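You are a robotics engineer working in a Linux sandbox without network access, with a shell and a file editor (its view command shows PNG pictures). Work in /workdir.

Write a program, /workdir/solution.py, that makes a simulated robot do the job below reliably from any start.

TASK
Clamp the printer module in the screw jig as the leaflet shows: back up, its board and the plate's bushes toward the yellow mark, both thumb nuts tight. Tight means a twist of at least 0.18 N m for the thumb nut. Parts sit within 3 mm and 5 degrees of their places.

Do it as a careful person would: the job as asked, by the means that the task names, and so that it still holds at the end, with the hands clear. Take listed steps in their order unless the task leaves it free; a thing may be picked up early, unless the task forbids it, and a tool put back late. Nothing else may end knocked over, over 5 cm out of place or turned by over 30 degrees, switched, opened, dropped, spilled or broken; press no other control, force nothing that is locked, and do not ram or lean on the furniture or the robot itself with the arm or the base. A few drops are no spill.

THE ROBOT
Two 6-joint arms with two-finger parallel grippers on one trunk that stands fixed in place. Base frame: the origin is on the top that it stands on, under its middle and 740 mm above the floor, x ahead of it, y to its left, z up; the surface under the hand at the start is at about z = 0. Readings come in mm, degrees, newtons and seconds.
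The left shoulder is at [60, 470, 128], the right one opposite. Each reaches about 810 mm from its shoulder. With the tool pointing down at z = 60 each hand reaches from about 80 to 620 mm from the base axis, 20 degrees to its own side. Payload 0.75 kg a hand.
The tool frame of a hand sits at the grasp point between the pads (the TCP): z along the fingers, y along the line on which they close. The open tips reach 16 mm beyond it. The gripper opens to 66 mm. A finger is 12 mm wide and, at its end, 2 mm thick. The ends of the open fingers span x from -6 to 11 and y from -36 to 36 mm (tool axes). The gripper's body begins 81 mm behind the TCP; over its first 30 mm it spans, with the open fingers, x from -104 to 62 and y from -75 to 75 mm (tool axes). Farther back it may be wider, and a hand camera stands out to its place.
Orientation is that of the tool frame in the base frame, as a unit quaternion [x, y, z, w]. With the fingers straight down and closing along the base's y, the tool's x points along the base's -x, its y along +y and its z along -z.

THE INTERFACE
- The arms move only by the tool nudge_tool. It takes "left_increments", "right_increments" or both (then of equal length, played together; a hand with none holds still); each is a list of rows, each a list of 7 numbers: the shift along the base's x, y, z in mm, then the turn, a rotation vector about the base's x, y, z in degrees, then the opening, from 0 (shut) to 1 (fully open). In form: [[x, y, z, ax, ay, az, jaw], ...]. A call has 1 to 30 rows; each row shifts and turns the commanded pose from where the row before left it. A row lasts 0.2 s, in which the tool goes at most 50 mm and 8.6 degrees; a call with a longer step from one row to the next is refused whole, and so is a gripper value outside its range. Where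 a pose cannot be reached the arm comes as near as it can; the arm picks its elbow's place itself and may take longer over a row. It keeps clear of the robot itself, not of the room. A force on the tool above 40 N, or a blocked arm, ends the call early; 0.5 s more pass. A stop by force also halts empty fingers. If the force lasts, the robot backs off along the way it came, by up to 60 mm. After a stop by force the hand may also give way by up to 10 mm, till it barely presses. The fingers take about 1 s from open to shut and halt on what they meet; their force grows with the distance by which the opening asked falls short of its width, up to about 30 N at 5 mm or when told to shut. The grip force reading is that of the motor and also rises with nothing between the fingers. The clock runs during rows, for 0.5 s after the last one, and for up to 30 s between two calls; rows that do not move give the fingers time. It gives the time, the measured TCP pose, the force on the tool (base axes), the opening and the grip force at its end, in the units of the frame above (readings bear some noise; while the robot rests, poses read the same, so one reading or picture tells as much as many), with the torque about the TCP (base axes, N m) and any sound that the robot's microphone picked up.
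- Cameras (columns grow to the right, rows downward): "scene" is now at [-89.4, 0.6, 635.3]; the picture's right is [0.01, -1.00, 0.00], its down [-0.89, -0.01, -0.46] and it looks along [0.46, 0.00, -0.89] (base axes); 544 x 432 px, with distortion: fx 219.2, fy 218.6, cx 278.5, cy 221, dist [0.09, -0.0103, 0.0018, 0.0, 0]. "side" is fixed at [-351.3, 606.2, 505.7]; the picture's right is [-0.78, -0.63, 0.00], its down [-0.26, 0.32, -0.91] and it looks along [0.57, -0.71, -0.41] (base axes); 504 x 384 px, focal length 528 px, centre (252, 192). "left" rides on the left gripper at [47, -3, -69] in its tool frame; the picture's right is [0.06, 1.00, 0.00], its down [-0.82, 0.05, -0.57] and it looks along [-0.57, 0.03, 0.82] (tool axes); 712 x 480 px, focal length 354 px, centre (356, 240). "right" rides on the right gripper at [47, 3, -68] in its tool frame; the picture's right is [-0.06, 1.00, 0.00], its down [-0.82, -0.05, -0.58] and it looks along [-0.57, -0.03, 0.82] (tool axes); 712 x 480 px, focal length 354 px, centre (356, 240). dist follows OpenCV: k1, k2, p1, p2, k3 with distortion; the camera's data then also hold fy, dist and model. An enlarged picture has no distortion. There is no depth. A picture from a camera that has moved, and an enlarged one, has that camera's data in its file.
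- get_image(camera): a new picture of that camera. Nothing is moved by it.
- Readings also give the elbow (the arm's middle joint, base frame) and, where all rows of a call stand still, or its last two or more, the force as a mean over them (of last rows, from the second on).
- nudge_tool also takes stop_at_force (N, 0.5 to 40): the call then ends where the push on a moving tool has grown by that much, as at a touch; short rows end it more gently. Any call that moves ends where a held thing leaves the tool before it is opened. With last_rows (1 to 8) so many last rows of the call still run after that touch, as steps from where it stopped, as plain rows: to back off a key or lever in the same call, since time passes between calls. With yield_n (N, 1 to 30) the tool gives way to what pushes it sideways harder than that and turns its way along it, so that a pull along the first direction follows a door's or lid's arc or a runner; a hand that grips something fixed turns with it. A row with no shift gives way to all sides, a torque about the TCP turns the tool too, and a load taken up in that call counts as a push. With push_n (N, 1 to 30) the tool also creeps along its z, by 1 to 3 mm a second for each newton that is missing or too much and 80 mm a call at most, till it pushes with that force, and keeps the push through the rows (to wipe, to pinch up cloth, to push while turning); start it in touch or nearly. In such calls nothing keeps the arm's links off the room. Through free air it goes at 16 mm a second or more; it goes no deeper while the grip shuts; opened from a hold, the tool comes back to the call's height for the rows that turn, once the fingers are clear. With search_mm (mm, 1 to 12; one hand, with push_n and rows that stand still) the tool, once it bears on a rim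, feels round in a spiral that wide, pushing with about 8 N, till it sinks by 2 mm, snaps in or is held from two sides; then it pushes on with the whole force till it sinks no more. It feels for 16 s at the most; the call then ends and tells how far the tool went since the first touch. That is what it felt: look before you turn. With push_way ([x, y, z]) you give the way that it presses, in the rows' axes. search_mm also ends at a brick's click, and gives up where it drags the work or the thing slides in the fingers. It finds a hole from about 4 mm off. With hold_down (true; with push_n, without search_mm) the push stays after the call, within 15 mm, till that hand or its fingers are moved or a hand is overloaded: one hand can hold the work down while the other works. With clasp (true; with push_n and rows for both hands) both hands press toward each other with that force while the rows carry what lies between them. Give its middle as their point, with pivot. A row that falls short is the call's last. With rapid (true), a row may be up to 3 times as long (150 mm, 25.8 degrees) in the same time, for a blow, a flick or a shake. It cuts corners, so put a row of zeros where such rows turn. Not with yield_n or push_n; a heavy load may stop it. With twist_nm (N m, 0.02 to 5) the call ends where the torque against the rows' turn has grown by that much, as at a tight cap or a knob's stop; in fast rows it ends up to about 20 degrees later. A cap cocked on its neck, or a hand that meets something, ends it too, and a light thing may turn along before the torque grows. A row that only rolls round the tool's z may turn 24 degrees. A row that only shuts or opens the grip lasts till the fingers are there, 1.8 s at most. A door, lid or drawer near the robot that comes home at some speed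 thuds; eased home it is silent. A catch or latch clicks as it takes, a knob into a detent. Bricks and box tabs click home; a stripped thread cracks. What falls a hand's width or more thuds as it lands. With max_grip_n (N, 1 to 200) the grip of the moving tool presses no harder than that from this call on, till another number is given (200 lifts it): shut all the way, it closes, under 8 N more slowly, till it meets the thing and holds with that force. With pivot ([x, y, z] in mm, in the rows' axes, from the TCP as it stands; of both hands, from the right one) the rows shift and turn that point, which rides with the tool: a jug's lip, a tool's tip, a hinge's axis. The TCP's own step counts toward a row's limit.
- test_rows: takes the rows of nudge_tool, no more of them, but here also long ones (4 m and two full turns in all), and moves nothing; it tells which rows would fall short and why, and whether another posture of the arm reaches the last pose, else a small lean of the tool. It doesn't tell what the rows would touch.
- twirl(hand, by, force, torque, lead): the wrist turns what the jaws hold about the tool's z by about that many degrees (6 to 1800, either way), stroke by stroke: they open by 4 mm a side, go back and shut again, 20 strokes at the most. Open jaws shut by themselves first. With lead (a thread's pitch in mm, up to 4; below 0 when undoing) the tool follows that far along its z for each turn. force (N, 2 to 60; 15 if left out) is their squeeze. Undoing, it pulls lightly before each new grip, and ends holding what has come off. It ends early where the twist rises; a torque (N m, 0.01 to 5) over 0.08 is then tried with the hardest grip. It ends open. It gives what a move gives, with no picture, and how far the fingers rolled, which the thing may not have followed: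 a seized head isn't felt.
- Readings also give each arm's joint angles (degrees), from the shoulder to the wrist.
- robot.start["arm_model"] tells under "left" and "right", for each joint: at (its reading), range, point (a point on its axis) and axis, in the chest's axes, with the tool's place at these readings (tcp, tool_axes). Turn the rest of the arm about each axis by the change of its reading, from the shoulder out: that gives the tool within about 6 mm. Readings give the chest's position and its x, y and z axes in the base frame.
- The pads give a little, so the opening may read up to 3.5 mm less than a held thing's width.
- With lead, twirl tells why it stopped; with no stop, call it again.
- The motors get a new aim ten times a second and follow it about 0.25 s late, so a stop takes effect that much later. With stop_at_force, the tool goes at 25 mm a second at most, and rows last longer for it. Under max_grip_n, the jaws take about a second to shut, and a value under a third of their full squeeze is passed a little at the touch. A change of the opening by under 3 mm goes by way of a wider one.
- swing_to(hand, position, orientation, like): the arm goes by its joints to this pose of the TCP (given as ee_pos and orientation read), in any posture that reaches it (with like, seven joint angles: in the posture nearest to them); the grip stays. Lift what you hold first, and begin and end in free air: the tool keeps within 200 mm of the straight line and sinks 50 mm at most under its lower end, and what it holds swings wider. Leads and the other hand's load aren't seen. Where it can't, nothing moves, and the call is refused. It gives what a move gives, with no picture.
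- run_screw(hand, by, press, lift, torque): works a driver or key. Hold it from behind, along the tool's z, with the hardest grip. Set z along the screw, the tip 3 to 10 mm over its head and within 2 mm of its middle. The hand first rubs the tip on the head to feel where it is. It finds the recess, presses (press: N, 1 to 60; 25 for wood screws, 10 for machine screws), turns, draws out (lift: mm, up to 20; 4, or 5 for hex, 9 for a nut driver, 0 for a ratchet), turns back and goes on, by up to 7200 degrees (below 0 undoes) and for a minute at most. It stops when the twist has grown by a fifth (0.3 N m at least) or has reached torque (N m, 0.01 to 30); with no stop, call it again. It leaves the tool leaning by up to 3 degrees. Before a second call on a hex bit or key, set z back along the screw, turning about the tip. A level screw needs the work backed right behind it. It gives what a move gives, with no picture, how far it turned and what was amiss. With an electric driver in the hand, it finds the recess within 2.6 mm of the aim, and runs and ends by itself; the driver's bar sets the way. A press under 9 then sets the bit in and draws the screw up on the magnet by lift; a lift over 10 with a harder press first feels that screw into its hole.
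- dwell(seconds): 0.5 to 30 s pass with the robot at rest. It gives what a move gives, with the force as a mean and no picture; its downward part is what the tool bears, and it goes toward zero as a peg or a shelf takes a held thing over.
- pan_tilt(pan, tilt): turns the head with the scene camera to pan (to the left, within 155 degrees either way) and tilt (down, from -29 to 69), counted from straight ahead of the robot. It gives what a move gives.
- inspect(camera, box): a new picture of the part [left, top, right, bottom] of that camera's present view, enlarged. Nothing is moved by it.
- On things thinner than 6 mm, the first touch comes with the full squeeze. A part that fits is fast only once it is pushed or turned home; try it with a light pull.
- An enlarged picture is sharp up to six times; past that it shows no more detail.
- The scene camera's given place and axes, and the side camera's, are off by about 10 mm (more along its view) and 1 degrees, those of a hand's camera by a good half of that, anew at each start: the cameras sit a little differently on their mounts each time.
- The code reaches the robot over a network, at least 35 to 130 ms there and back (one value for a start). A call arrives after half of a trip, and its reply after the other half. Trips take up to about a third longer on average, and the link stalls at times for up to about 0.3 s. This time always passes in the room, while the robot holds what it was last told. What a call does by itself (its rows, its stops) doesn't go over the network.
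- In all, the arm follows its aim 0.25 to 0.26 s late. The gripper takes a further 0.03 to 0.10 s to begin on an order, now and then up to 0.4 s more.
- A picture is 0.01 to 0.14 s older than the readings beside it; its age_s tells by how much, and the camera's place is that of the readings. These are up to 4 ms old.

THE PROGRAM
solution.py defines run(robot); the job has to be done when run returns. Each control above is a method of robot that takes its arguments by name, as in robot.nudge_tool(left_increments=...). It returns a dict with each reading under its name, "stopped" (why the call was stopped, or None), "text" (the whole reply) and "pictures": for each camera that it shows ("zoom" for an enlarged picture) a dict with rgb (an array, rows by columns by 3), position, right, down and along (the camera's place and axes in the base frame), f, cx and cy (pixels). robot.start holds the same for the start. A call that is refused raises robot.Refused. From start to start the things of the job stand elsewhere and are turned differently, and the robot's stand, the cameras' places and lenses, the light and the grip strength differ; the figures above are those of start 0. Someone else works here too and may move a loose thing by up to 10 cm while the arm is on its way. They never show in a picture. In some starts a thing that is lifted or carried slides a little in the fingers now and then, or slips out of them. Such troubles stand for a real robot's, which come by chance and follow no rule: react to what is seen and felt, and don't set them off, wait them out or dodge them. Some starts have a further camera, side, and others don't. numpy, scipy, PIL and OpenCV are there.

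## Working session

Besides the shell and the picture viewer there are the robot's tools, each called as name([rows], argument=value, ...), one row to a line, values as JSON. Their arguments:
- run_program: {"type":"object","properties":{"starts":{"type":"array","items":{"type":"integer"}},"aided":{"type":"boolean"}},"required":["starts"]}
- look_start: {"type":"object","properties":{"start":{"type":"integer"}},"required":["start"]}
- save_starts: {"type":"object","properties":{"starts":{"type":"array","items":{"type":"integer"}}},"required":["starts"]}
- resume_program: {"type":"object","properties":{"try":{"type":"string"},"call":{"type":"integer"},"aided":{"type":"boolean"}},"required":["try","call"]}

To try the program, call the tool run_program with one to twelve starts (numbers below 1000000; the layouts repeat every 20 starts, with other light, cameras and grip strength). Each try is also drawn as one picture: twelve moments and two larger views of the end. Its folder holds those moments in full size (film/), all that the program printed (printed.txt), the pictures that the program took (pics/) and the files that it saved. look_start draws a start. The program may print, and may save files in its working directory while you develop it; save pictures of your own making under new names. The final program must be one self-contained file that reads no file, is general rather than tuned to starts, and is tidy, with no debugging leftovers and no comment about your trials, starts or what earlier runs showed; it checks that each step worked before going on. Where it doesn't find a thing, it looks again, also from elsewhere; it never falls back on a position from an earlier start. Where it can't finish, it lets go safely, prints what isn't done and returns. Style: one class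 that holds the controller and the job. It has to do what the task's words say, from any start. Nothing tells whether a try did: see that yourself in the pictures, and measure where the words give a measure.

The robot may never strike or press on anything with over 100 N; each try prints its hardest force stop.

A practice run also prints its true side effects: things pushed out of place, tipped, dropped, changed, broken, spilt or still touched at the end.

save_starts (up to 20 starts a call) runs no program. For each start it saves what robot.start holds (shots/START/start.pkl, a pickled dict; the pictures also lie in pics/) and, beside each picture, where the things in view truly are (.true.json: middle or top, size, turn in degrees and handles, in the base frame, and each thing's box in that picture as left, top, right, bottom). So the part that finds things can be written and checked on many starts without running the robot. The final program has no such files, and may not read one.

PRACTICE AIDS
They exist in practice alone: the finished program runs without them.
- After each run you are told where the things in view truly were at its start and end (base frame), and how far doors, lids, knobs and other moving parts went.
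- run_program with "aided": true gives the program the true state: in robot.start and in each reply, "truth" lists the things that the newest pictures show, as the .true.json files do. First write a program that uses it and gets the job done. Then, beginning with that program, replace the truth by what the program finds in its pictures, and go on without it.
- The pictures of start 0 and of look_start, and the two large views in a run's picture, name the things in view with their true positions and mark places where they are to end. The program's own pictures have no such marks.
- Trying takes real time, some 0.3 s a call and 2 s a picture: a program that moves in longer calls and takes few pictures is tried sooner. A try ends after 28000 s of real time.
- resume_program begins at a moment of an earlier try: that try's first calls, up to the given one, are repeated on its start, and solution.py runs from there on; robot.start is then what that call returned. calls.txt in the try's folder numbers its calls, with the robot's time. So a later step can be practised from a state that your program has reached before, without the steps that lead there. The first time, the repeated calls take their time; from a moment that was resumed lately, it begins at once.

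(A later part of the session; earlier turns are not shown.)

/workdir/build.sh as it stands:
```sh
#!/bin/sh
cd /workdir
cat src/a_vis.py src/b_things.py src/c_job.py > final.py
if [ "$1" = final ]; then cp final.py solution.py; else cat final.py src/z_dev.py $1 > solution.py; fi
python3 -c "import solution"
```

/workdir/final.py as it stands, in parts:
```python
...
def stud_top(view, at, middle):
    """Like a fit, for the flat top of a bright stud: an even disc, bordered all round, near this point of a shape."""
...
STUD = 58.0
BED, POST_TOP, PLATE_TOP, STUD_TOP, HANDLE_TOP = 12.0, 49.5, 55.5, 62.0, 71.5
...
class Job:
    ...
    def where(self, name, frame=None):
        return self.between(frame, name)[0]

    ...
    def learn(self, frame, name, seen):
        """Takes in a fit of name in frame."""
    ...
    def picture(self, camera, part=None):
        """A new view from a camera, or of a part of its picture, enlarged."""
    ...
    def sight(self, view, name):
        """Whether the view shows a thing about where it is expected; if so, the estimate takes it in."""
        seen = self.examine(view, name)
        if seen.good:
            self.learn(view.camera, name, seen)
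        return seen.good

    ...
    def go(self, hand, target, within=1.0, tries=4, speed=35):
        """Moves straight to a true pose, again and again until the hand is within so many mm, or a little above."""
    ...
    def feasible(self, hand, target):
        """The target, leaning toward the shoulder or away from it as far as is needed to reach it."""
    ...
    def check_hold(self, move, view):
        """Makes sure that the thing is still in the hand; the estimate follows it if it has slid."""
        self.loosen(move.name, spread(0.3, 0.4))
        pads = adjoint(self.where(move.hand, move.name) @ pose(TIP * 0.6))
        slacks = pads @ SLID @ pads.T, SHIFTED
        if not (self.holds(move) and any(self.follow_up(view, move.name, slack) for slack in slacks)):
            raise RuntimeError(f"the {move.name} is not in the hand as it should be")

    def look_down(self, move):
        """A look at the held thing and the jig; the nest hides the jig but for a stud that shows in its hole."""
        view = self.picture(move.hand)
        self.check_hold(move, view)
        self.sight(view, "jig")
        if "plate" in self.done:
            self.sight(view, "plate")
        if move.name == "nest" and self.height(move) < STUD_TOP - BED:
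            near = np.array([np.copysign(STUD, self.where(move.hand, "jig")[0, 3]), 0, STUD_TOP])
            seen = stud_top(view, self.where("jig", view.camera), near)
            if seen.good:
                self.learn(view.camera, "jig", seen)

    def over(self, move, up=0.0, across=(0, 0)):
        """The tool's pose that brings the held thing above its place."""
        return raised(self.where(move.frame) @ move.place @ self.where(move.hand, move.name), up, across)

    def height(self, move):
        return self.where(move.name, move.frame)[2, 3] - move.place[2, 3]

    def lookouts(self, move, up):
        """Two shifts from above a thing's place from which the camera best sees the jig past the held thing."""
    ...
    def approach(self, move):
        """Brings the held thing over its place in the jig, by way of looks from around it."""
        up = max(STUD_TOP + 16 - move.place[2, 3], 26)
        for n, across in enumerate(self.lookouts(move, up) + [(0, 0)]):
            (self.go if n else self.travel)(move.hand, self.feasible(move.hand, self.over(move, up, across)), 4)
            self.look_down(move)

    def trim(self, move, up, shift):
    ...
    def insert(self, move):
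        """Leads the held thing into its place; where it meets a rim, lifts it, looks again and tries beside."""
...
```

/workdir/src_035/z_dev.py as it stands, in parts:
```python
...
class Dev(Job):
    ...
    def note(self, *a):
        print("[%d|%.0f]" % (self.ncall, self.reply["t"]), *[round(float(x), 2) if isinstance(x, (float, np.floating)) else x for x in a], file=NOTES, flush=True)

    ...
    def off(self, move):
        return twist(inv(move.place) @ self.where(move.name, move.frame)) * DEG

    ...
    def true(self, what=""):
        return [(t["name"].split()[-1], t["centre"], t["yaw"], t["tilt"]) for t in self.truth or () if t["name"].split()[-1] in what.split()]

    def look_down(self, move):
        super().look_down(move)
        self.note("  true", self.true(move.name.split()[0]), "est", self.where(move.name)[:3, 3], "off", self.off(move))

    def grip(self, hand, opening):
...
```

```bash
cd /workdir; cat src/a_vis.py
```

```text
"""Clamps the printer module in the screw jig: nest, module, guide plate, two thumb nuts."""
from contextlib import suppress
from types import SimpleNamespace

import cv2
import numpy as np
from scipy.spatial import ConvexHull
from scipy.spatial.transform import Rotation


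# ---------------------------------------------------------------- poses (4 x 4, mm and radians)

def pose(shift=(0, 0, 0), turn=(0, 0, 0)):
    """A pose from a shift and a rotation vector."""
    t = np.eye(4)
    t[:3, :3] = cv2.Rodrigues(np.array(turn, float))[0]
    t[:3, 3] = shift
    return t


def level(x, y, z, yaw=0.0):
    """An upright pose, turned by yaw degrees."""
    return pose((x, y, z), (0, 0, np.radians(yaw)))


def pitched(degrees):
    """A pose that is turned about y."""
    return pose(turn=(0, np.radians(degrees), 0))


def inv(t):
    out = np.eye(4)
    out[:3, :3] = t[:3, :3].T
    out[:3, 3] = -t[:3, :3].T @ t[:3, 3]
    return out


def twist(t):
    """The shift and the rotation vector of a pose."""
    return np.r_[t[:3, 3], Rotation.from_matrix(t[:3, :3]).as_rotvec()]


def apply(t, points):
    return np.asarray(points, float) @ t[:3, :3].T + t[:3, 3]


def adjoint(t):
    """Carries a small motion from the frame t into the frame that t is given in."""
    out = np.zeros((6, 6))
    out[:3, :3] = out[3:, 3:] = t[:3, :3]
    out[:3, 3:] = np.cross(t[:3, 3], t[:3, :3].T).T
    return out


def spread(mm, degrees):
    """A covariance of a pose from standard deviations, one or three each."""
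    return np.diag(np.r_[np.broadcast_to(mm, 3), np.radians(np.broadcast_to(degrees, 3))] ** 2)


# ---------------------------------------------------------------- shapes, made of convex bodies

COLOURS = {"mat": (55, 130, 140), "steel": (185, 190, 195), "brown": (165, 112, 68), "red": (200, 65, 58),
           "yellow": (215, 185, 45), "black": (42, 44, 48), "white": (230, 232, 232), "bore": (105, 80, 15),
           "grey": (105, 110, 114), "brass": (240, 220, 130), "mixed": (0, 0, 0)}
MAT, MIXED = 0, len(COLOURS) - 1


def tint(rgb):
    """Colour as warmth, greenness and lightness, which change little with the light."""
    rgb = np.asarray(rgb, np.float32)
    r, g, b = rgb[..., 0], rgb[..., 1], rgb[..., 2]
    total = r + g + b + 45
    return np.stack([(r - b) / total, (g - (r + b) / 2) / total, 0.22 * np.log(total)], -1)


TINTS = tint(list(COLOURS.values()))


def box(colour, xs, ys, zs, bevel=0.0, holes=()):
    """A block, with a bevel round its top and upright holes (x, y, radius)."""
    rings = [(0, zs[0]), (0, zs[1] - bevel), (bevel, zs[1])]
    return colour, [(x, y, z) for b, z in rings for x in (min(xs) + b, max(xs) - b)
                    for y in (min(ys) + b, max(ys) - b)], holes


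def disc(colour, x, y, radius, zs, bevel=0.0, holes=(), sides=24):
    angles = np.arange(sides) * 2 * np.pi / sides
    rings = [(radius, zs[0]), (radius, zs[1] - bevel), (radius - bevel, zs[1])]
    k = 2 / (1 + np.cos(np.pi / sides))
    return colour, [(x + k * r * np.cos(a), y + k * r * np.sin(a), z) for r, z in rings for a in angles], holes


def bar(colour, xs, profile):
    """A prism along x, from the corners (y, z) of its profile."""
    return colour, [(x, y, z) for x in xs for y, z in profile], ()


def arc(y, z, radius, degrees):
    return [(y + radius * np.cos(a), z + radius * np.sin(a)) for a in np.radians(degrees)]


def shape(*bodies):
    """The planes, bounds, edges and rims of convex bodies, each given as colour, corners and holes."""
    planes, bounds, edges, rims = [], [], [], []
    for n, (_, corners, holes) in enumerate(bodies):
        hull = ConvexHull(np.unique(np.round(corners, 6), axis=0))
        faces = hull.equations
        planes.append(faces[np.unique(faces.round(3), axis=0, return_index=True)[1]])
        bounds.append(np.c_[np.r_[np.eye(3), -np.eye(3)], np.r_[-hull.max_bound, hull.min_bound]])
        for i, (triangle, beside) in enumerate(zip(hull.simplices, hull.neighbors)):
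            for k, j in enumerate(beside):
                if i < j and faces[i, :3] @ faces[j, :3] < 0.99999:
                    edges.append(np.r_[hull.points[np.delete(triangle, k)].ravel(), faces[i, :3], faces[j, :3], n])
        for x, y, radius in holes:
            for z in (hull.min_bound[2], hull.max_bound[2]):
                for a in np.arange(32) * np.pi / 16:
                    c, s = np.cos(a), np.sin(a)
                    rims.append((x + radius * c, y + radius * s, z, -s, c, 0, n, radius * np.pi / 16))
    return SimpleNamespace(planes=planes, bounds=bounds, edges=np.array(edges), rims=np.reshape(rims, (-1, 8)),
                           colours=np.array([list(COLOURS).index(body[0]) for body in bodies]),
                           corners=np.vstack([body[1] for body in bodies]), holes=[body[2] for body in bodies])


def cast(model, at, rays):
    """Depth and colour of what rays from the camera meet first on a shape that is at this pose."""
    eye, rays = inv(at)[:3, 3], np.float32(at[:3, :3].T @ rays.T)
    nearness, colour = np.full(rays.shape[1], 1e-9, np.float32), np.full(rays.shape[1], MAT)
    for planes, own, holes in zip(model.planes, model.colours, model.holes):
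        gaps = planes[:, :3] @ eye + planes[:, 3] + 1e-9
        crossing = np.float32(planes[:, :3] / -gaps[:, None]) @ rays
        enter, leave = crossing[gaps > 0].min(0, initial=1), crossing[gaps < 0].max(0, initial=1e-9)
        hit = (enter > leave) & (enter > nearness)
        for x, y, radius in holes:
            ends = [np.hypot(*((eye[:2] - (x, y))[:, None] + rays[:2, hit] / end[hit])) for end in (enter, leave)]
            hit[hit] = np.maximum(*ends) > radius
        nearness[hit], colour[hit] = enter[hit], own
    return 1 / nearness, colour


# ---------------------------------------------------------------- pictures

def white_balance(rgb):
    """Gains that take a camera's colour cast out, from how it shows the mat."""
    hue, strength, light = cv2.split(cv2.cvtColor(np.float32(rgb), cv2.COLOR_RGB2HSV))
    mat = (hue > 160) & (hue < 215) & (strength > 0.35) & (light > 40)
    gains = (61, 123, 135) / np.median(rgb[mat], 0) if mat.mean() > 0.05 else np.ones(3)
    return gains / gains.min()


def prepare(picture, gains=1):
    """A picture without distortion, with its tints and the camera's pose as given."""
    rgb = np.minimum(np.float32(picture["rgb"] * gains), 255)
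    f, centre = picture["f"], np.array([picture["cx"], picture["cy"]], float)
    if picture.get("dist") is not None:
        lens = np.array([[f, 0, centre[0] - 0.5], [0, picture.get("fy", f), centre[1] - 0.5], [0, 0, 1]])
        ideal = lens.copy()
        ideal[1, 1] = f
        rgb = cv2.undistort(rgb, lens, np.array(picture["dist"], float), None, ideal)
    given = np.eye(4)
    given[:3, :3] = Rotation.from_matrix(np.c_[picture["right"], picture["down"], picture["along"]]).as_matrix()
    given[:3, 3] = picture["position"]
    smooth = cv2.GaussianBlur(rgb, (0, 0), 0.6)
    return SimpleNamespace(rgb=smooth, tints=tint(smooth), f=f, centre=centre - 0.5, given=given,
                           size=np.array(rgb.shape[1::-1]))


def project(view, points):
    return view.centre + view.f * points[..., :2] / np.maximum(points[..., 2:], 1.0)


def rays_of(view, pixels):
    return np.c_[(pixels - view.centre) / view.f, np.ones(len(pixels))]


def sample(image, pixels):
    pixels = pixels.astype(np.float32)
    return cv2.remap(image, pixels[..., 0], pixels[..., 1], cv2.INTER_LINEAR, borderMode=cv2.BORDER_REPLICATE)


def outline(view, model, at, others=(), step=4.0):
    """Points of a shape, in its own frame, where the view must show a border between two colours.

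    others may hide it: each a shape, its pose, and whether that is given in this shape's frame or the camera's."""
    eye = inv(at)[:3, 3]
    e = model.edges
    e = e[np.sum((e[:, :3] - eye) * e[:, 6:9], 1) * np.sum((e[:, :3] - eye) * e[:, 9:12], 1) < 0]
    run = e[:, 3:6] - e[:, :3]
    length = np.linalg.norm(run, axis=1)
    pitch = step * max(apply(at, model.corners)[:, 2].mean(), 40) / view.f
    marks = np.arange(pitch / 2, length.sum(), pitch)
    k = np.searchsorted(np.cumsum(length), marks)
    rims = model.rims[::max(1, int(pitch / model.rims[0, 7]))] if len(model.rims) else model.rims
    points = np.r_[e[k, 3:6] - run[k] * ((np.cumsum(length)[k] - marks) / length[k])[:, None], rims[:, :3]]
    along = np.r_[run[k] / length[k, None], rims[:, 3:6]]
    own = model.colours[np.r_[e[k, 12], rims[:, 6]].astype(int)]

    seen = apply(at, points)
    pixels = project(view, seen)
    keep = (seen[:, 2] > 15) & np.all((pixels > 4) & (pixels < view.size - 5), 1) & (own != MIXED)
    points, along, own, seen, pixels = points[keep], along[keep], own[keep], seen[keep], pixels[keep]
    normals = (project(view, apply(at, points + 0.05 * along)) - pixels)[:, ::-1] * (1, -1)
    normals /= np.linalg.norm(normals, axis=1)[:, None] + 1e-12

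    rays = rays_of(view, (pixels[:, None] + normals[:, None] * np.c_[[-2.5, -0.4, 0.4, 2.5]]).reshape(-1, 2))
    depth, colour = cast(model, at, rays)
    mine = colour != MAT
    for other, there, rides in others:
        d, c = cast(other, at @ there if rides else there, rays)
        mine &= d >= depth
        colour, depth = np.where(d < depth, c, colour), np.minimum(d, depth)
    colour, depth, mine = colour.reshape(-1, 4), depth.reshape(-1, 4), mine.reshape(-1, 4)
    flip = colour[:, 1] != own
    for table in (colour, depth, mine):
        table[flip] = table[flip, ::-1]
    normals[flip] *= -1
    keep = ((colour[:, 0] == own) & (colour[:, 1] == own) & mine[:, 1] & (colour[:, 2] == colour[:, 3])
            & (colour[:, 2] != own) & (colour[:, 2] != MIXED) & (depth[:, 2] > seen[:, 2] - 2)
            & (depth[:, 1] > seen[:, 2] - 8))
    change = TINTS[colour[keep, 2]] - TINTS[own[keep]]
    return SimpleNamespace(points=points[keep], normals=normals[keep], inside=own[keep], outside=colour[keep, 2],
                           change=change / np.sum(change ** 2, 1)[:, None])


def borders(view, line, at, reach):
    """Where the picture shows each point's border, within reach pixels, and whether it shows one."""
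    pixels = project(view, apply(at, line.points))
    half = int(2 * reach) + 8
    offsets = np.arange(-half, half + 1) / 2
    spots = pixels[:, None] + line.normals[:, None] * offsets[:, None]
    sideways = line.normals[:, None, ::-1] * (1, -1)
    rgb = sum(sample(view.rgb, spots + k * sideways) for k in (-1, 0, 1)) / 3
    profile = np.sum(tint(rgb) * line.change[:, None], 2)
    rise = profile[:, 8:] - profile[:, :-8]
    sharp = np.linalg.norm(rgb[:, 2:] - rgb[:, :-2], axis=2)
    before, peak, after = sharp[:, 2:-4], sharp[:, 3:-3], sharp[:, 4:-2]
    offsets = offsets[4:-4]
    score = np.clip(rise, 0, 0.7) * np.sqrt(peak) * np.exp(-0.5 * (offsets / reach) ** 2)
    score *= (peak >= before) & (peak > after) & (rise > 0.15) & (peak > 4)
    rows, best = np.arange(len(pixels)), score.argmax(1)
    a, b, c = before[rows, best], peak[rows, best], after[rows, best]
    shift = offsets[best] + 0.25 * (a - c) / np.minimum(a - 2 * b + c, -1e-6)
    found = score[rows, best] > 0
    return pixels + line.normals * np.where(found, shift, 0)[:, None], found


def slopes(view, line, at):
    """How far each point's border moves across itself in the picture with each motion of the shape."""
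    seen = apply(at, line.points)
    pull = np.c_[line.normals, -np.sum(line.normals * seen[:, :2], 1) / seen[:, 2]]
    pull = pull * (view.f / seen[:, 2:]) @ at[:3, :3]
    return np.c_[pull, np.cross(line.points, pull)]


def fit(view, model, guess, doubt, others):
    """The pose of a shape in the camera's frame that fits the picture's borders, with its information.

    doubt is the covariance of guess in the shape's frame."""
    at, prior = rough(view, model, guess, doubt, others), np.linalg.inv(doubt)
    for span in (6, 4, 2.5):
        line = outline(view, model, at, others, step=6.0 if span > 4 else 4.0)
        if len(line.points) < 8:
            return SimpleNamespace(at=at, support=0.0, count=0)
        target, found = borders(view, line, at, span)
        for scale in (span / 2, span / 3, span / 5, span / 6):
            miss = np.sum((target - project(view, apply(at, line.points))) * line.normals, 1)
            slope = slopes(view, line, at)
            weight = found / (1 + (miss / scale) ** 2) ** 2 / (3 * scale) ** 2
            info = slope.T * weight @ slope
            step = np.linalg.solve(info + prior, slope.T @ (weight * miss) - prior @ twist(inv(guess) @ at))
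            at = at @ pose(step[:3], step[3:])
    good = found & (np.abs(miss) < 1.5)
    share, worth = np.minimum(1, 30 / np.bincount(line.inside)[line.inside]), min(1, 80 / len(good))
    return SimpleNamespace(at=at, info=worth * info, pull=worth * (info + prior) @ twist(inv(guess) @ at),
                           support=np.average(good, weights=share), count=int(good.sum()))


def rough(view, model, guess, doubt, others):
    """The pose, among many drawn from the doubt about guess, that brings the outline nearest to its borders."""
    chance, best, cloud = np.random.default_rng(0), np.zeros(6), 3 * doubt
    for _ in range(7):
        line = outline(view, model, guess @ pose(best[:3], best[3:]), others, step=9.0)
        if len(line.points) < 8:
            break
        draws = np.r_[[best], chance.multivariate_normal(best, cloud, 700)]
        moved = line.points @ Rotation.from_rotvec(draws[:, 3:]).as_matrix().transpose(0, 2, 1) + draws[:, None, :3]
        pixels = project(view, apply(guess, moved))
        scatter = np.median(np.linalg.norm(pixels - pixels[0], axis=2))
        if scatter < 3:
            break
        gap = np.clip(scatter / 4, 2, 14)
        blurred = cv2.GaussianBlur(view.tints, (0, 0), gap / 2)
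        rise = sample(blurred, pixels + gap * line.normals) - sample(blurred, pixels - gap * line.normals)
        far = np.sum(draws @ np.linalg.inv(doubt) * draws, 1)
        order = np.argsort(0.004 * far - np.clip(np.sum(rise * line.change, 2), -0.3, 0.8).mean(1))
        best, cloud = draws[order[0]], np.cov(draws[order[:25]].T) + 0.03 * cloud
    return guess @ pose(best[:3], best[3:])


def stud_top(view, at, middle):
    """Like a fit, for the flat top of a bright stud: an even disc, bordered all round, near this point of a shape."""
    steps, angles = np.arange(-5, 5.1, 0.2), np.arange(24) * np.pi / 12
    shifts = np.array([(x, y, 0) for x in steps for y in steps if np.hypot(x, y) < 5])
    ring = np.c_[np.cos(angles), np.sin(angles), 0 * angles]
    core, inside, outside = [sample(view.rgb, project(view, apply(at, middle + shifts[:, None] + radius * ring)))
                             for radius in (0.6, 1.4, 2.4)]
    uneven = np.linalg.norm(inside - core.mean(1, keepdims=True), axis=2).mean(1)
    score = np.log(np.linalg.norm(outside - inside, axis=2) + 1).mean(1) - np.log(uneven + 10)
    best, ray = shifts[score.argmax()], middle - inv(at)[:3, 3]
    rival = score[np.linalg.norm(shifts - best, axis=1) > 1.5].max()
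    slope = np.c_[np.eye(2), -ray[:2] / ray[2]] @ adjoint(pose(-middle))[:3]
    return SimpleNamespace(info=slope.T @ slope / 0.2 ** 2, pull=slope.T @ best[:2] / 0.2 ** 2,
                           good=score.max() > max(rival + 0.15, 0.9))


def colours_in(rgb, shown=True):
    """For each colour, where a picture shows it."""
    hue, strength, light = cv2.split(cv2.cvtColor(rgb, cv2.COLOR_RGB2HSV))
    mat = shown & (hue > 150) & (hue < 215) & (strength > 0.12)
    usual = np.median(light[mat]) if mat.any() else 128
    masks = {"mat": mat & ((strength > 0.4) | (light > 0.9 * usual)),
             "white": (strength < 0.25) & (light > 0.9 * usual),
             "black": (strength < 0.45) & (light < 0.9 * usual),
             "red": ((hue > 340) | (hue < 14)) & (strength > 0.3),
             "brown": (hue > 14) & (hue < 42) & (strength > 0.2),
             "yellow": (hue > 42) & (hue < 90) & (strength > 0.2) & (light > 0.6 * usual)}
    glare = ((hue > 35) & (hue < 150) & (strength > 0.03) | (strength < 0.1) & (light > 243)) & (light > 1.1 * usual)
    masks["brass"] = masks["yellow"] | glare
    return {colour: (mask & shown).astype(np.float32) for colour, mask in masks.items()}


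def matches(view, camera, model, spot, attitudes, floor):
    """For each attitude, the pose near the spot in which a shape's colours cover the view's best; the best first."""
    middle = (model.corners.min(0) + model.corners.max(0)) / 2
    radius = np.linalg.norm(model.corners - middle, axis=1).max()
    seen, half = apply(inv(camera), spot), 30 + int(30 * min(1, 50 / radius))
    cell = view.f * radius / seen[2] / 29
    grid = project(view, seen) + cell * np.dstack(np.mgrid[-half:half + 1, -half:half + 1][::-1])
    masks = {colour: sample(cv2.GaussianBlur(mask, (0, 0), cell / 3), grid)
             for colour, mask in colours_in(view.rgb).items()}
    masks["steel"], masks["mixed"] = masks["white"], (1 - masks["mat"]) / 2
    merits = {n: 1.5 * masks.get(colour, masks["mixed"]) - 0.5 * masks["mat"] - 0.5
              for n, colour in enumerate(COLOURS) if n in model.colours}

    def stand(attitude, pixel):
        ray = camera[:3, :3] @ rays_of(view, pixel[None])[0]
        height = floor + model.corners[:, 2].min() - apply(attitude, model.corners - middle)[:, 2].min()
        return pose(camera[:3, 3] + ray * (height - camera[2, 3]) / ray[2]) @ attitude @ pose(-middle)

    rays, found = rays_of(view, grid[half - 30:half + 31, half - 30:half + 31].reshape(-1, 2)), []
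    for attitude in attitudes:
        stencil = cast(model, inv(camera) @ stand(attitude, grid[half, half]), rays)[1].reshape(61, 61)
        score = sum(cv2.matchTemplate(merit, np.float32(stencil == n), cv2.TM_CCORR) for n, merit in merits.items())
        _, best, _, (column, row) = cv2.minMaxLoc(score)
        found.append((best, stand(attitude, grid[row + 30, column + 30])))
    return [at for best, at in sorted(found, key=lambda entry: -entry[0]) if best > 0]


GRID = 3.0
TABLE = np.stack(np.meshgrid(np.arange(-60, 660, GRID), np.arange(-600, 600, GRID), indexing="ij"), -1)


def table_colours(view, camera):
    """For each colour, the points of the table's grid where the view shows it."""
    seen = apply(inv(camera), np.dstack([TABLE, np.full(TABLE.shape[:2], 10.0)]))
    pixels = project(view, seen)
    return colours_in(sample(view.rgb, pixels),
                      (seen[..., 2] > 20) & np.all((pixels > 0) & (pixels < view.size - 1), 2))


def mat_edge(view, camera, side):
    """How far to one side the mat is seen to go; beyond that a wall may stand."""
    ys = np.arange(300, 800, 5)
    seen = apply(inv(camera), [[(x, side * y, 0) for y in ys] for x in range(200, 480, 5)])
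    hue, strength, _ = cv2.split(cv2.cvtColor(sample(view.rgb, project(view, seen)), cv2.COLOR_RGB2HSV))
    strength *= (hue > 150) & (hue < 215)
    return ys[np.mean(strength > 0.7 * np.percentile(strength, 92), 0) > 0.1].max(initial=0)


def patches(masks, colour, size, front=False):
    """Middles and turns of patches of this colour and size with mat round them, or in front, the likeliest first."""
    apart = (masks["mat"] + 1 - masks[colour]) / 2
    half = int(np.hypot(*size) / 2 / GRID) + 7
    offsets = GRID * np.dstack(np.mgrid[-half:half + 1, -half:half + 1])
    turns, scores = np.arange(-30, 31, 2) if front else np.arange(-90, 90, 6) if size[0] != size[1] else [0], []
    for turn in turns:
        local = offsets @ level(0, 0, 0, turn)[:2, :2]
        beyond = np.max(np.abs(local) - np.array(size) / 2, 2)
        core, ring = beyond < 0, (beyond > 7) & (beyond < 19) & ((local[..., 0] < -size[0] / 2) | (not front))
        scores.append(cv2.filter2D(masks[colour], -1, core / core.sum(), borderType=cv2.BORDER_CONSTANT)
                      * cv2.filter2D(apart, -1, ring / ring.sum(), borderType=cv2.BORDER_CONSTANT) ** 2)
    score, found = np.max(scores, 0), []
    while len(found) < 4 and score.max() > 0.15:
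        cell = np.unravel_index(score.argmax(), score.shape)
        found.append((*TABLE[cell], turns[np.argmax([s[cell] for s in scores])]))
        score[np.linalg.norm(TABLE - TABLE[cell], axis=2) < size[0]] = 0
    return found
```

```bash
cd /workdir; time python3 w/jf.py '03[2346]*' '02[67]*' 2>&1 | tail -60
```

```text
nest 1 62 bad 7 sup pct [ 0. 40. 85. 96.] n [ 0.   8.2 30.  36.5]
nest 2 62 bad 1 sup pct [ 0. 72. 88. 94.] n [  0.   78.   98.  112.5]
nest 3 62 bad 53 sup pct [0. 0. 0. 0.] n [0. 0. 0. 0.]
nest 4 62 bad 3 sup pct [  0.  69.  98. 100.] n [ 0.  39.2 53.  59. ]
module 1 70 bad 0 sup pct [69. 77. 88. 95.] n [ 45.   57.2  78.8 114. ]
module 2 70 bad 0 sup pct [59. 75. 88. 92.] n [ 24.   39.5  81.5 102.5]
module 3 70 bad 21 sup pct [ 0.  0. 80. 99.] n [ 0.   0.  12.5 38.5]
module 4 70 bad 0 sup pct [83. 91. 96. 97.] n [ 63.   77.8 115.5 155. ]
plate 1 61 bad 3 sup pct [ 0. 71. 84. 88.] n [  0.  53. 173. 228.]
plate 2 61 bad 1 sup pct [41. 79. 83. 86.] n [  9.  44. 149. 160.]
plate 3 61 bad 5 sup pct [ 0.  0. 75. 83.] n [ 0.  0. 50. 69.]
plate 4 61 bad 1 sup pct [ 0. 67. 74. 83.] n [ 0. 36. 53. 62.]
nut 1 116 bad 0 sup pct [60. 76. 86. 91.] n [ 76.  101.  121.8 155. ]
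nut 2 115 bad 0 sup pct [80. 85. 90. 93.] n [ 41.   92.4 165.5 207. ]
nut 3 115 bad 0 sup pct [62. 74. 86. 89.] n [ 72.   81.7  89.  146. ]
nut 4 115 bad 0 sup pct [60. 71. 84. 89.] n [ 58.  80.  96. 148.]
026_start117 39 nest k1 sup 0.00 n 0 sd [4.3 5.6 5.  0.7 0.8 0.7] -> 0.00 n 0 [ 0. -0.  0. -0. -0. -0.]
026_start119 125 plate k1 sup 0.29 n 10 sd [5.5 5.6 4.5 0.7 1.  0.8] -> 0.00 n 0 [  6.3   0.9 -12.7   4.1   1.2  -0.1]
026_start119 127 plate k2 sup 0.41 n 9 sd [5.7 5.4 4.9 0.7 1.  0.9] -> 0.82 n 14 [ 4.4  3.6 -2.5  0.6 -0.9 -0.8]
026_start157 40 nest k1 sup 0.40 n 12 sd [4.6 6.2 5.5 0.8 0.9 0.8] -> 0.33 n 7 [-0.6 -5.6 -1.7 -0.2  0.3  0.9]
026_start166 134 plate k1 sup 0.00 n 0 sd [3.4 3.9 3.4 0.6 0.7 0.6] -> 0.00 n 0 [0. 0. 0. 0. 0. 0.]
027_start167 41 nest k1 sup 0.47 n 8 sd [4.  4.7 4.  0.7 0.7 0.7] -> 0.93 n 13 [ 1.  -5.7 -1.4 -0.3  0.1  0.3]
027_start172 40 nest k1 sup 0.22 n 8 sd [3.4 5.2 4.4 0.7 0.8 0.7] -> 0.00 n 0 [ 0.8 10.3  4.5 -0.2  7.6  0.6]
032_start344 42 nest k1 sup 0.40 n 12 sd [4.2 5.3 5.2 0.7 0.8 0.7] -> 1.00 n 35 [-5.1  3.1 -0.7  0.1 -0.3 -0. ]
033_start1001 44 nest k2 sup 0.00 n 0 sd [2.5 3.3 4.6 0.6 0.6 0.6] -> 0.00 n 0 [ 3.   1.2  9.9  2.5 -2.8 -0.6]
033_start1009 43 nest k1 sup 0.55 n 18 sd [4.5 3.7 4.1 0.7 0.7 0.7] -> 0.83 n 57 [-9.3  0.9 -4.3 -1.3  1.5  0.2]
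036_start2013 124 plate k1 sup 0.17 n 36 sd [6.1 6.9 6.7 0.9 1.1 2.1] -> 0.27 n 55 [ 3.6 -2.9 -0.2 -0.6 -0.4  1.6]
036_start2017 39 nest k1 sup 0.00 n 0 sd [4.2 5.8 5.  0.7 0.8 0.7] -> 0.08 n 1 [ 0.6 -3.4 -1.  -0.2  0.   0.4]
real	0m5.393s
user	0m8.063s
sys	0m0.526s
```

```bash
cd /workdir; cat > w/e40.py <<'EOF'
import sys; sys.path.insert(0,'w'); from ed import *
sub(C, '''        """A look at the held thing and the jig; the nest hides the jig but for a stud that shows in its hole."""
        view = self.picture(move.hand)
        self.check_hold(move, view)
        self.sight(view, "jig")
        if "plate" in self.done:
            self.sight(view, "plate")
        if move.name == "nest" and self.height(move) < STUD_TOP - BED:
            near = np.array([np.copysign(STUD, self.where(move.hand, "jig")[0, 3]), 0, STUD_TOP])
            seen = stud_top(view, self.where("jig", view.camera), near)
            if seen.good:
                self.learn(view.camera, "jig", seen)
''', '''        """A look at the held thing and the jig; a held nest hides it but for a stud. Whether the jig was placed."""
        view = self.picture(move.hand)
        self.check_hold(move, view)
        placed = self.sight(view, "jig") or "nest" in self.done and self.sight(view, "nest")
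        if "plate" in self.done:
            placed |= self.sight(view, "plate")
        if move.name == "nest" and self.height(move) < STUD_TOP - BED:
            near = np.array([np.copysign(STUD, self.where(move.hand, "jig")[0, 3]), 0, STUD_TOP])
            seen = stud_top(view, self.where("jig", view.camera), near)
            if seen.good:
                self.learn(view.camera, "jig", seen)
        return placed
''')
sub(C, '''        """Brings the held thing over its place in the jig, by way of looks from around it."""
        up = max(STUD_TOP + 16 - move.place[2, 3], 26)
        for n, across in enumerate(self.lookouts(move, up) + [(0, 0)]):
            (self.go if n else self.travel)(move.hand, self.feasible(move.hand, self.over(move, up, across)), 4)
            self.look_down(move)
''', '''        """Brings the held thing over its place in the jig, by way of looks from around it, and higher if need be."""
        hand, low, placed = move.hand, max(STUD_TOP + 16 - move.place[2, 3], 26), []
        for up in (low, low + 40, low + 80):
            for across in self.lookouts(move, up) or [(0, 0)]:
                (self.go if placed else self.travel)(hand, self.feasible(hand, self.over(move, up, across)), 4)
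                placed.append(self.look_down(move))
            if any(placed):
                self.go(hand, self.feasible(hand, self.over(move, low)), 4)
                self.look_down(move)
                return
        raise RuntimeError(f"the jig is not to be seen past the {move.name}")
''')
sub(Z, '''        super().look_down(move)
        self.note("  true", self.true(move.name.split()[0]), "est", self.where(move.name)[:3, 3], "off", self.off(move))
''', '''        r = super().look_down(move)
        self.note("  true", self.true(move.name.split()[0]), "est", self.where(move.name)[:3, 3], "off", self.off(move), "placed" if r else "UNPLACED")
        return r
''')
EOF
python3 w/e40.py; ./build.sh; awk 'length>120' final.py; cat w/sv.py
```

```text
"""offline survey on a run's pictures, optionally with a further cast: sv.py run [gains]"""
import sys; sys.path.insert(0,'w'); sys.path.insert(0,'.')
import os; os.environ['OMP_NUM_THREADS']=os.environ['OPENBLAS_NUM_THREADS']='1'
from final import *
import json,pickle,time,glob,re
from PIL import Image
cv2.setNumThreads(1)
np.set_printoptions(precision=2,suppress=True,linewidth=200)
def pic(p,g):
    j=json.load(open(p[:-4]+'.json')); j['rgb']=np.clip(np.array(Image.open(p).convert('RGB'))*np.array(g),0,255).round().astype(np.uint8); return j
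def test(run,g=(1,1,1)):
    fs=sorted(f for f in glob.glob(run+'/pics/*.png') if not f.split('/')[-1].startswith('000'))
    k=[i for i,f in enumerate(fs) if 'scene' in f][0]; zs=[]
    for f in fs[k+1:]:
        if 'zoom' not in f: break
        zs.append(pic(f,g))
    over=pic(fs[k],g); ov=prepare(over)
    st=pickle.load(open('shots/157/start.pkl','rb')); st['pictures']['scene']=pic(run+'/pics/000_scene.png',g)
    miss=[]
    def inspect(camera,box):
        c=np.array([box[0]+box[2],box[1]+box[3]])/2
        cs=[(np.array(z['rgb'].shape[1::-1])/2-(z['cx'],z['cy']))/z['f']*ov.f+ov.centre for z in zs]
        d=np.linalg.norm(np.array(cs)-c,axis=1)
        if d.min()<14: return dict(pictures=dict(zoom=zs[d.argmin()]))
        miss.append(c); s=5; z=dict(over); z.pop('dist'); raw=np.uint8(prepare(over).rgb)
        z['rgb']=cv2.resize(raw[max(box[1],0):box[3],max(box[0],0):box[2]],None,fx=s,fy=s,interpolation=cv2.INTER_CUBIC)
        z['f']=ov.f*s; z['cx']=(over['cx']-max(box[0],0))*s; z['cy']=(over['cy']-max(box[1],0))*s
        return dict(pictures=dict(zoom=z))
    job=Job(SimpleNamespace(start=st,get_image=lambda camera:dict(pictures=dict(scene=over)),inspect=inspect))
    job.park=lambda h:None; job.call=lambda *a,**k:None
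    job.look_round(); out=run[5:]+' '+str(job.gains)+' room %s'%[int(a.room) for a in job.arms.values()]+' leaflet %s'%(job.where('leaflet')[:2,3] if 'leaflet' in job.within else None)
    ex=job.examine; best=[0]
    def examine(*a,**k):
        s=ex(*a,**k); best[0]=max(best[0],s.support*(s.count>24)); return s
    job.examine=examine
    ref=[np.array([float(x) for x in m.split()]) for m in re.findall(r'FIND [a-z 12]+ True \[([^\]]+)\]',open(run+'/notes.txt').read())[:6]]
    for name in ('jig',)+LOOSE:
        best[0]=0; ok=job.find(name,[]); d=min(np.linalg.norm(job.where(name)[:3,3]-r) for r in ref) if ok else -1
        out+=' | %s %s %.2f%s'%(name,'' if ok else 'NONE',best[0],' d%.0f'%d if d>4 else '')
    return out+' miss %d'%len(miss)
if __name__=='__main__':
    from multiprocessing import Pool
    runs=sorted(r for a in sys.argv[1:] for r in glob.glob('runs/'+a))
    with Pool(2) as p:
        for o in p.imap(test,runs): print(o,flush=True)
```

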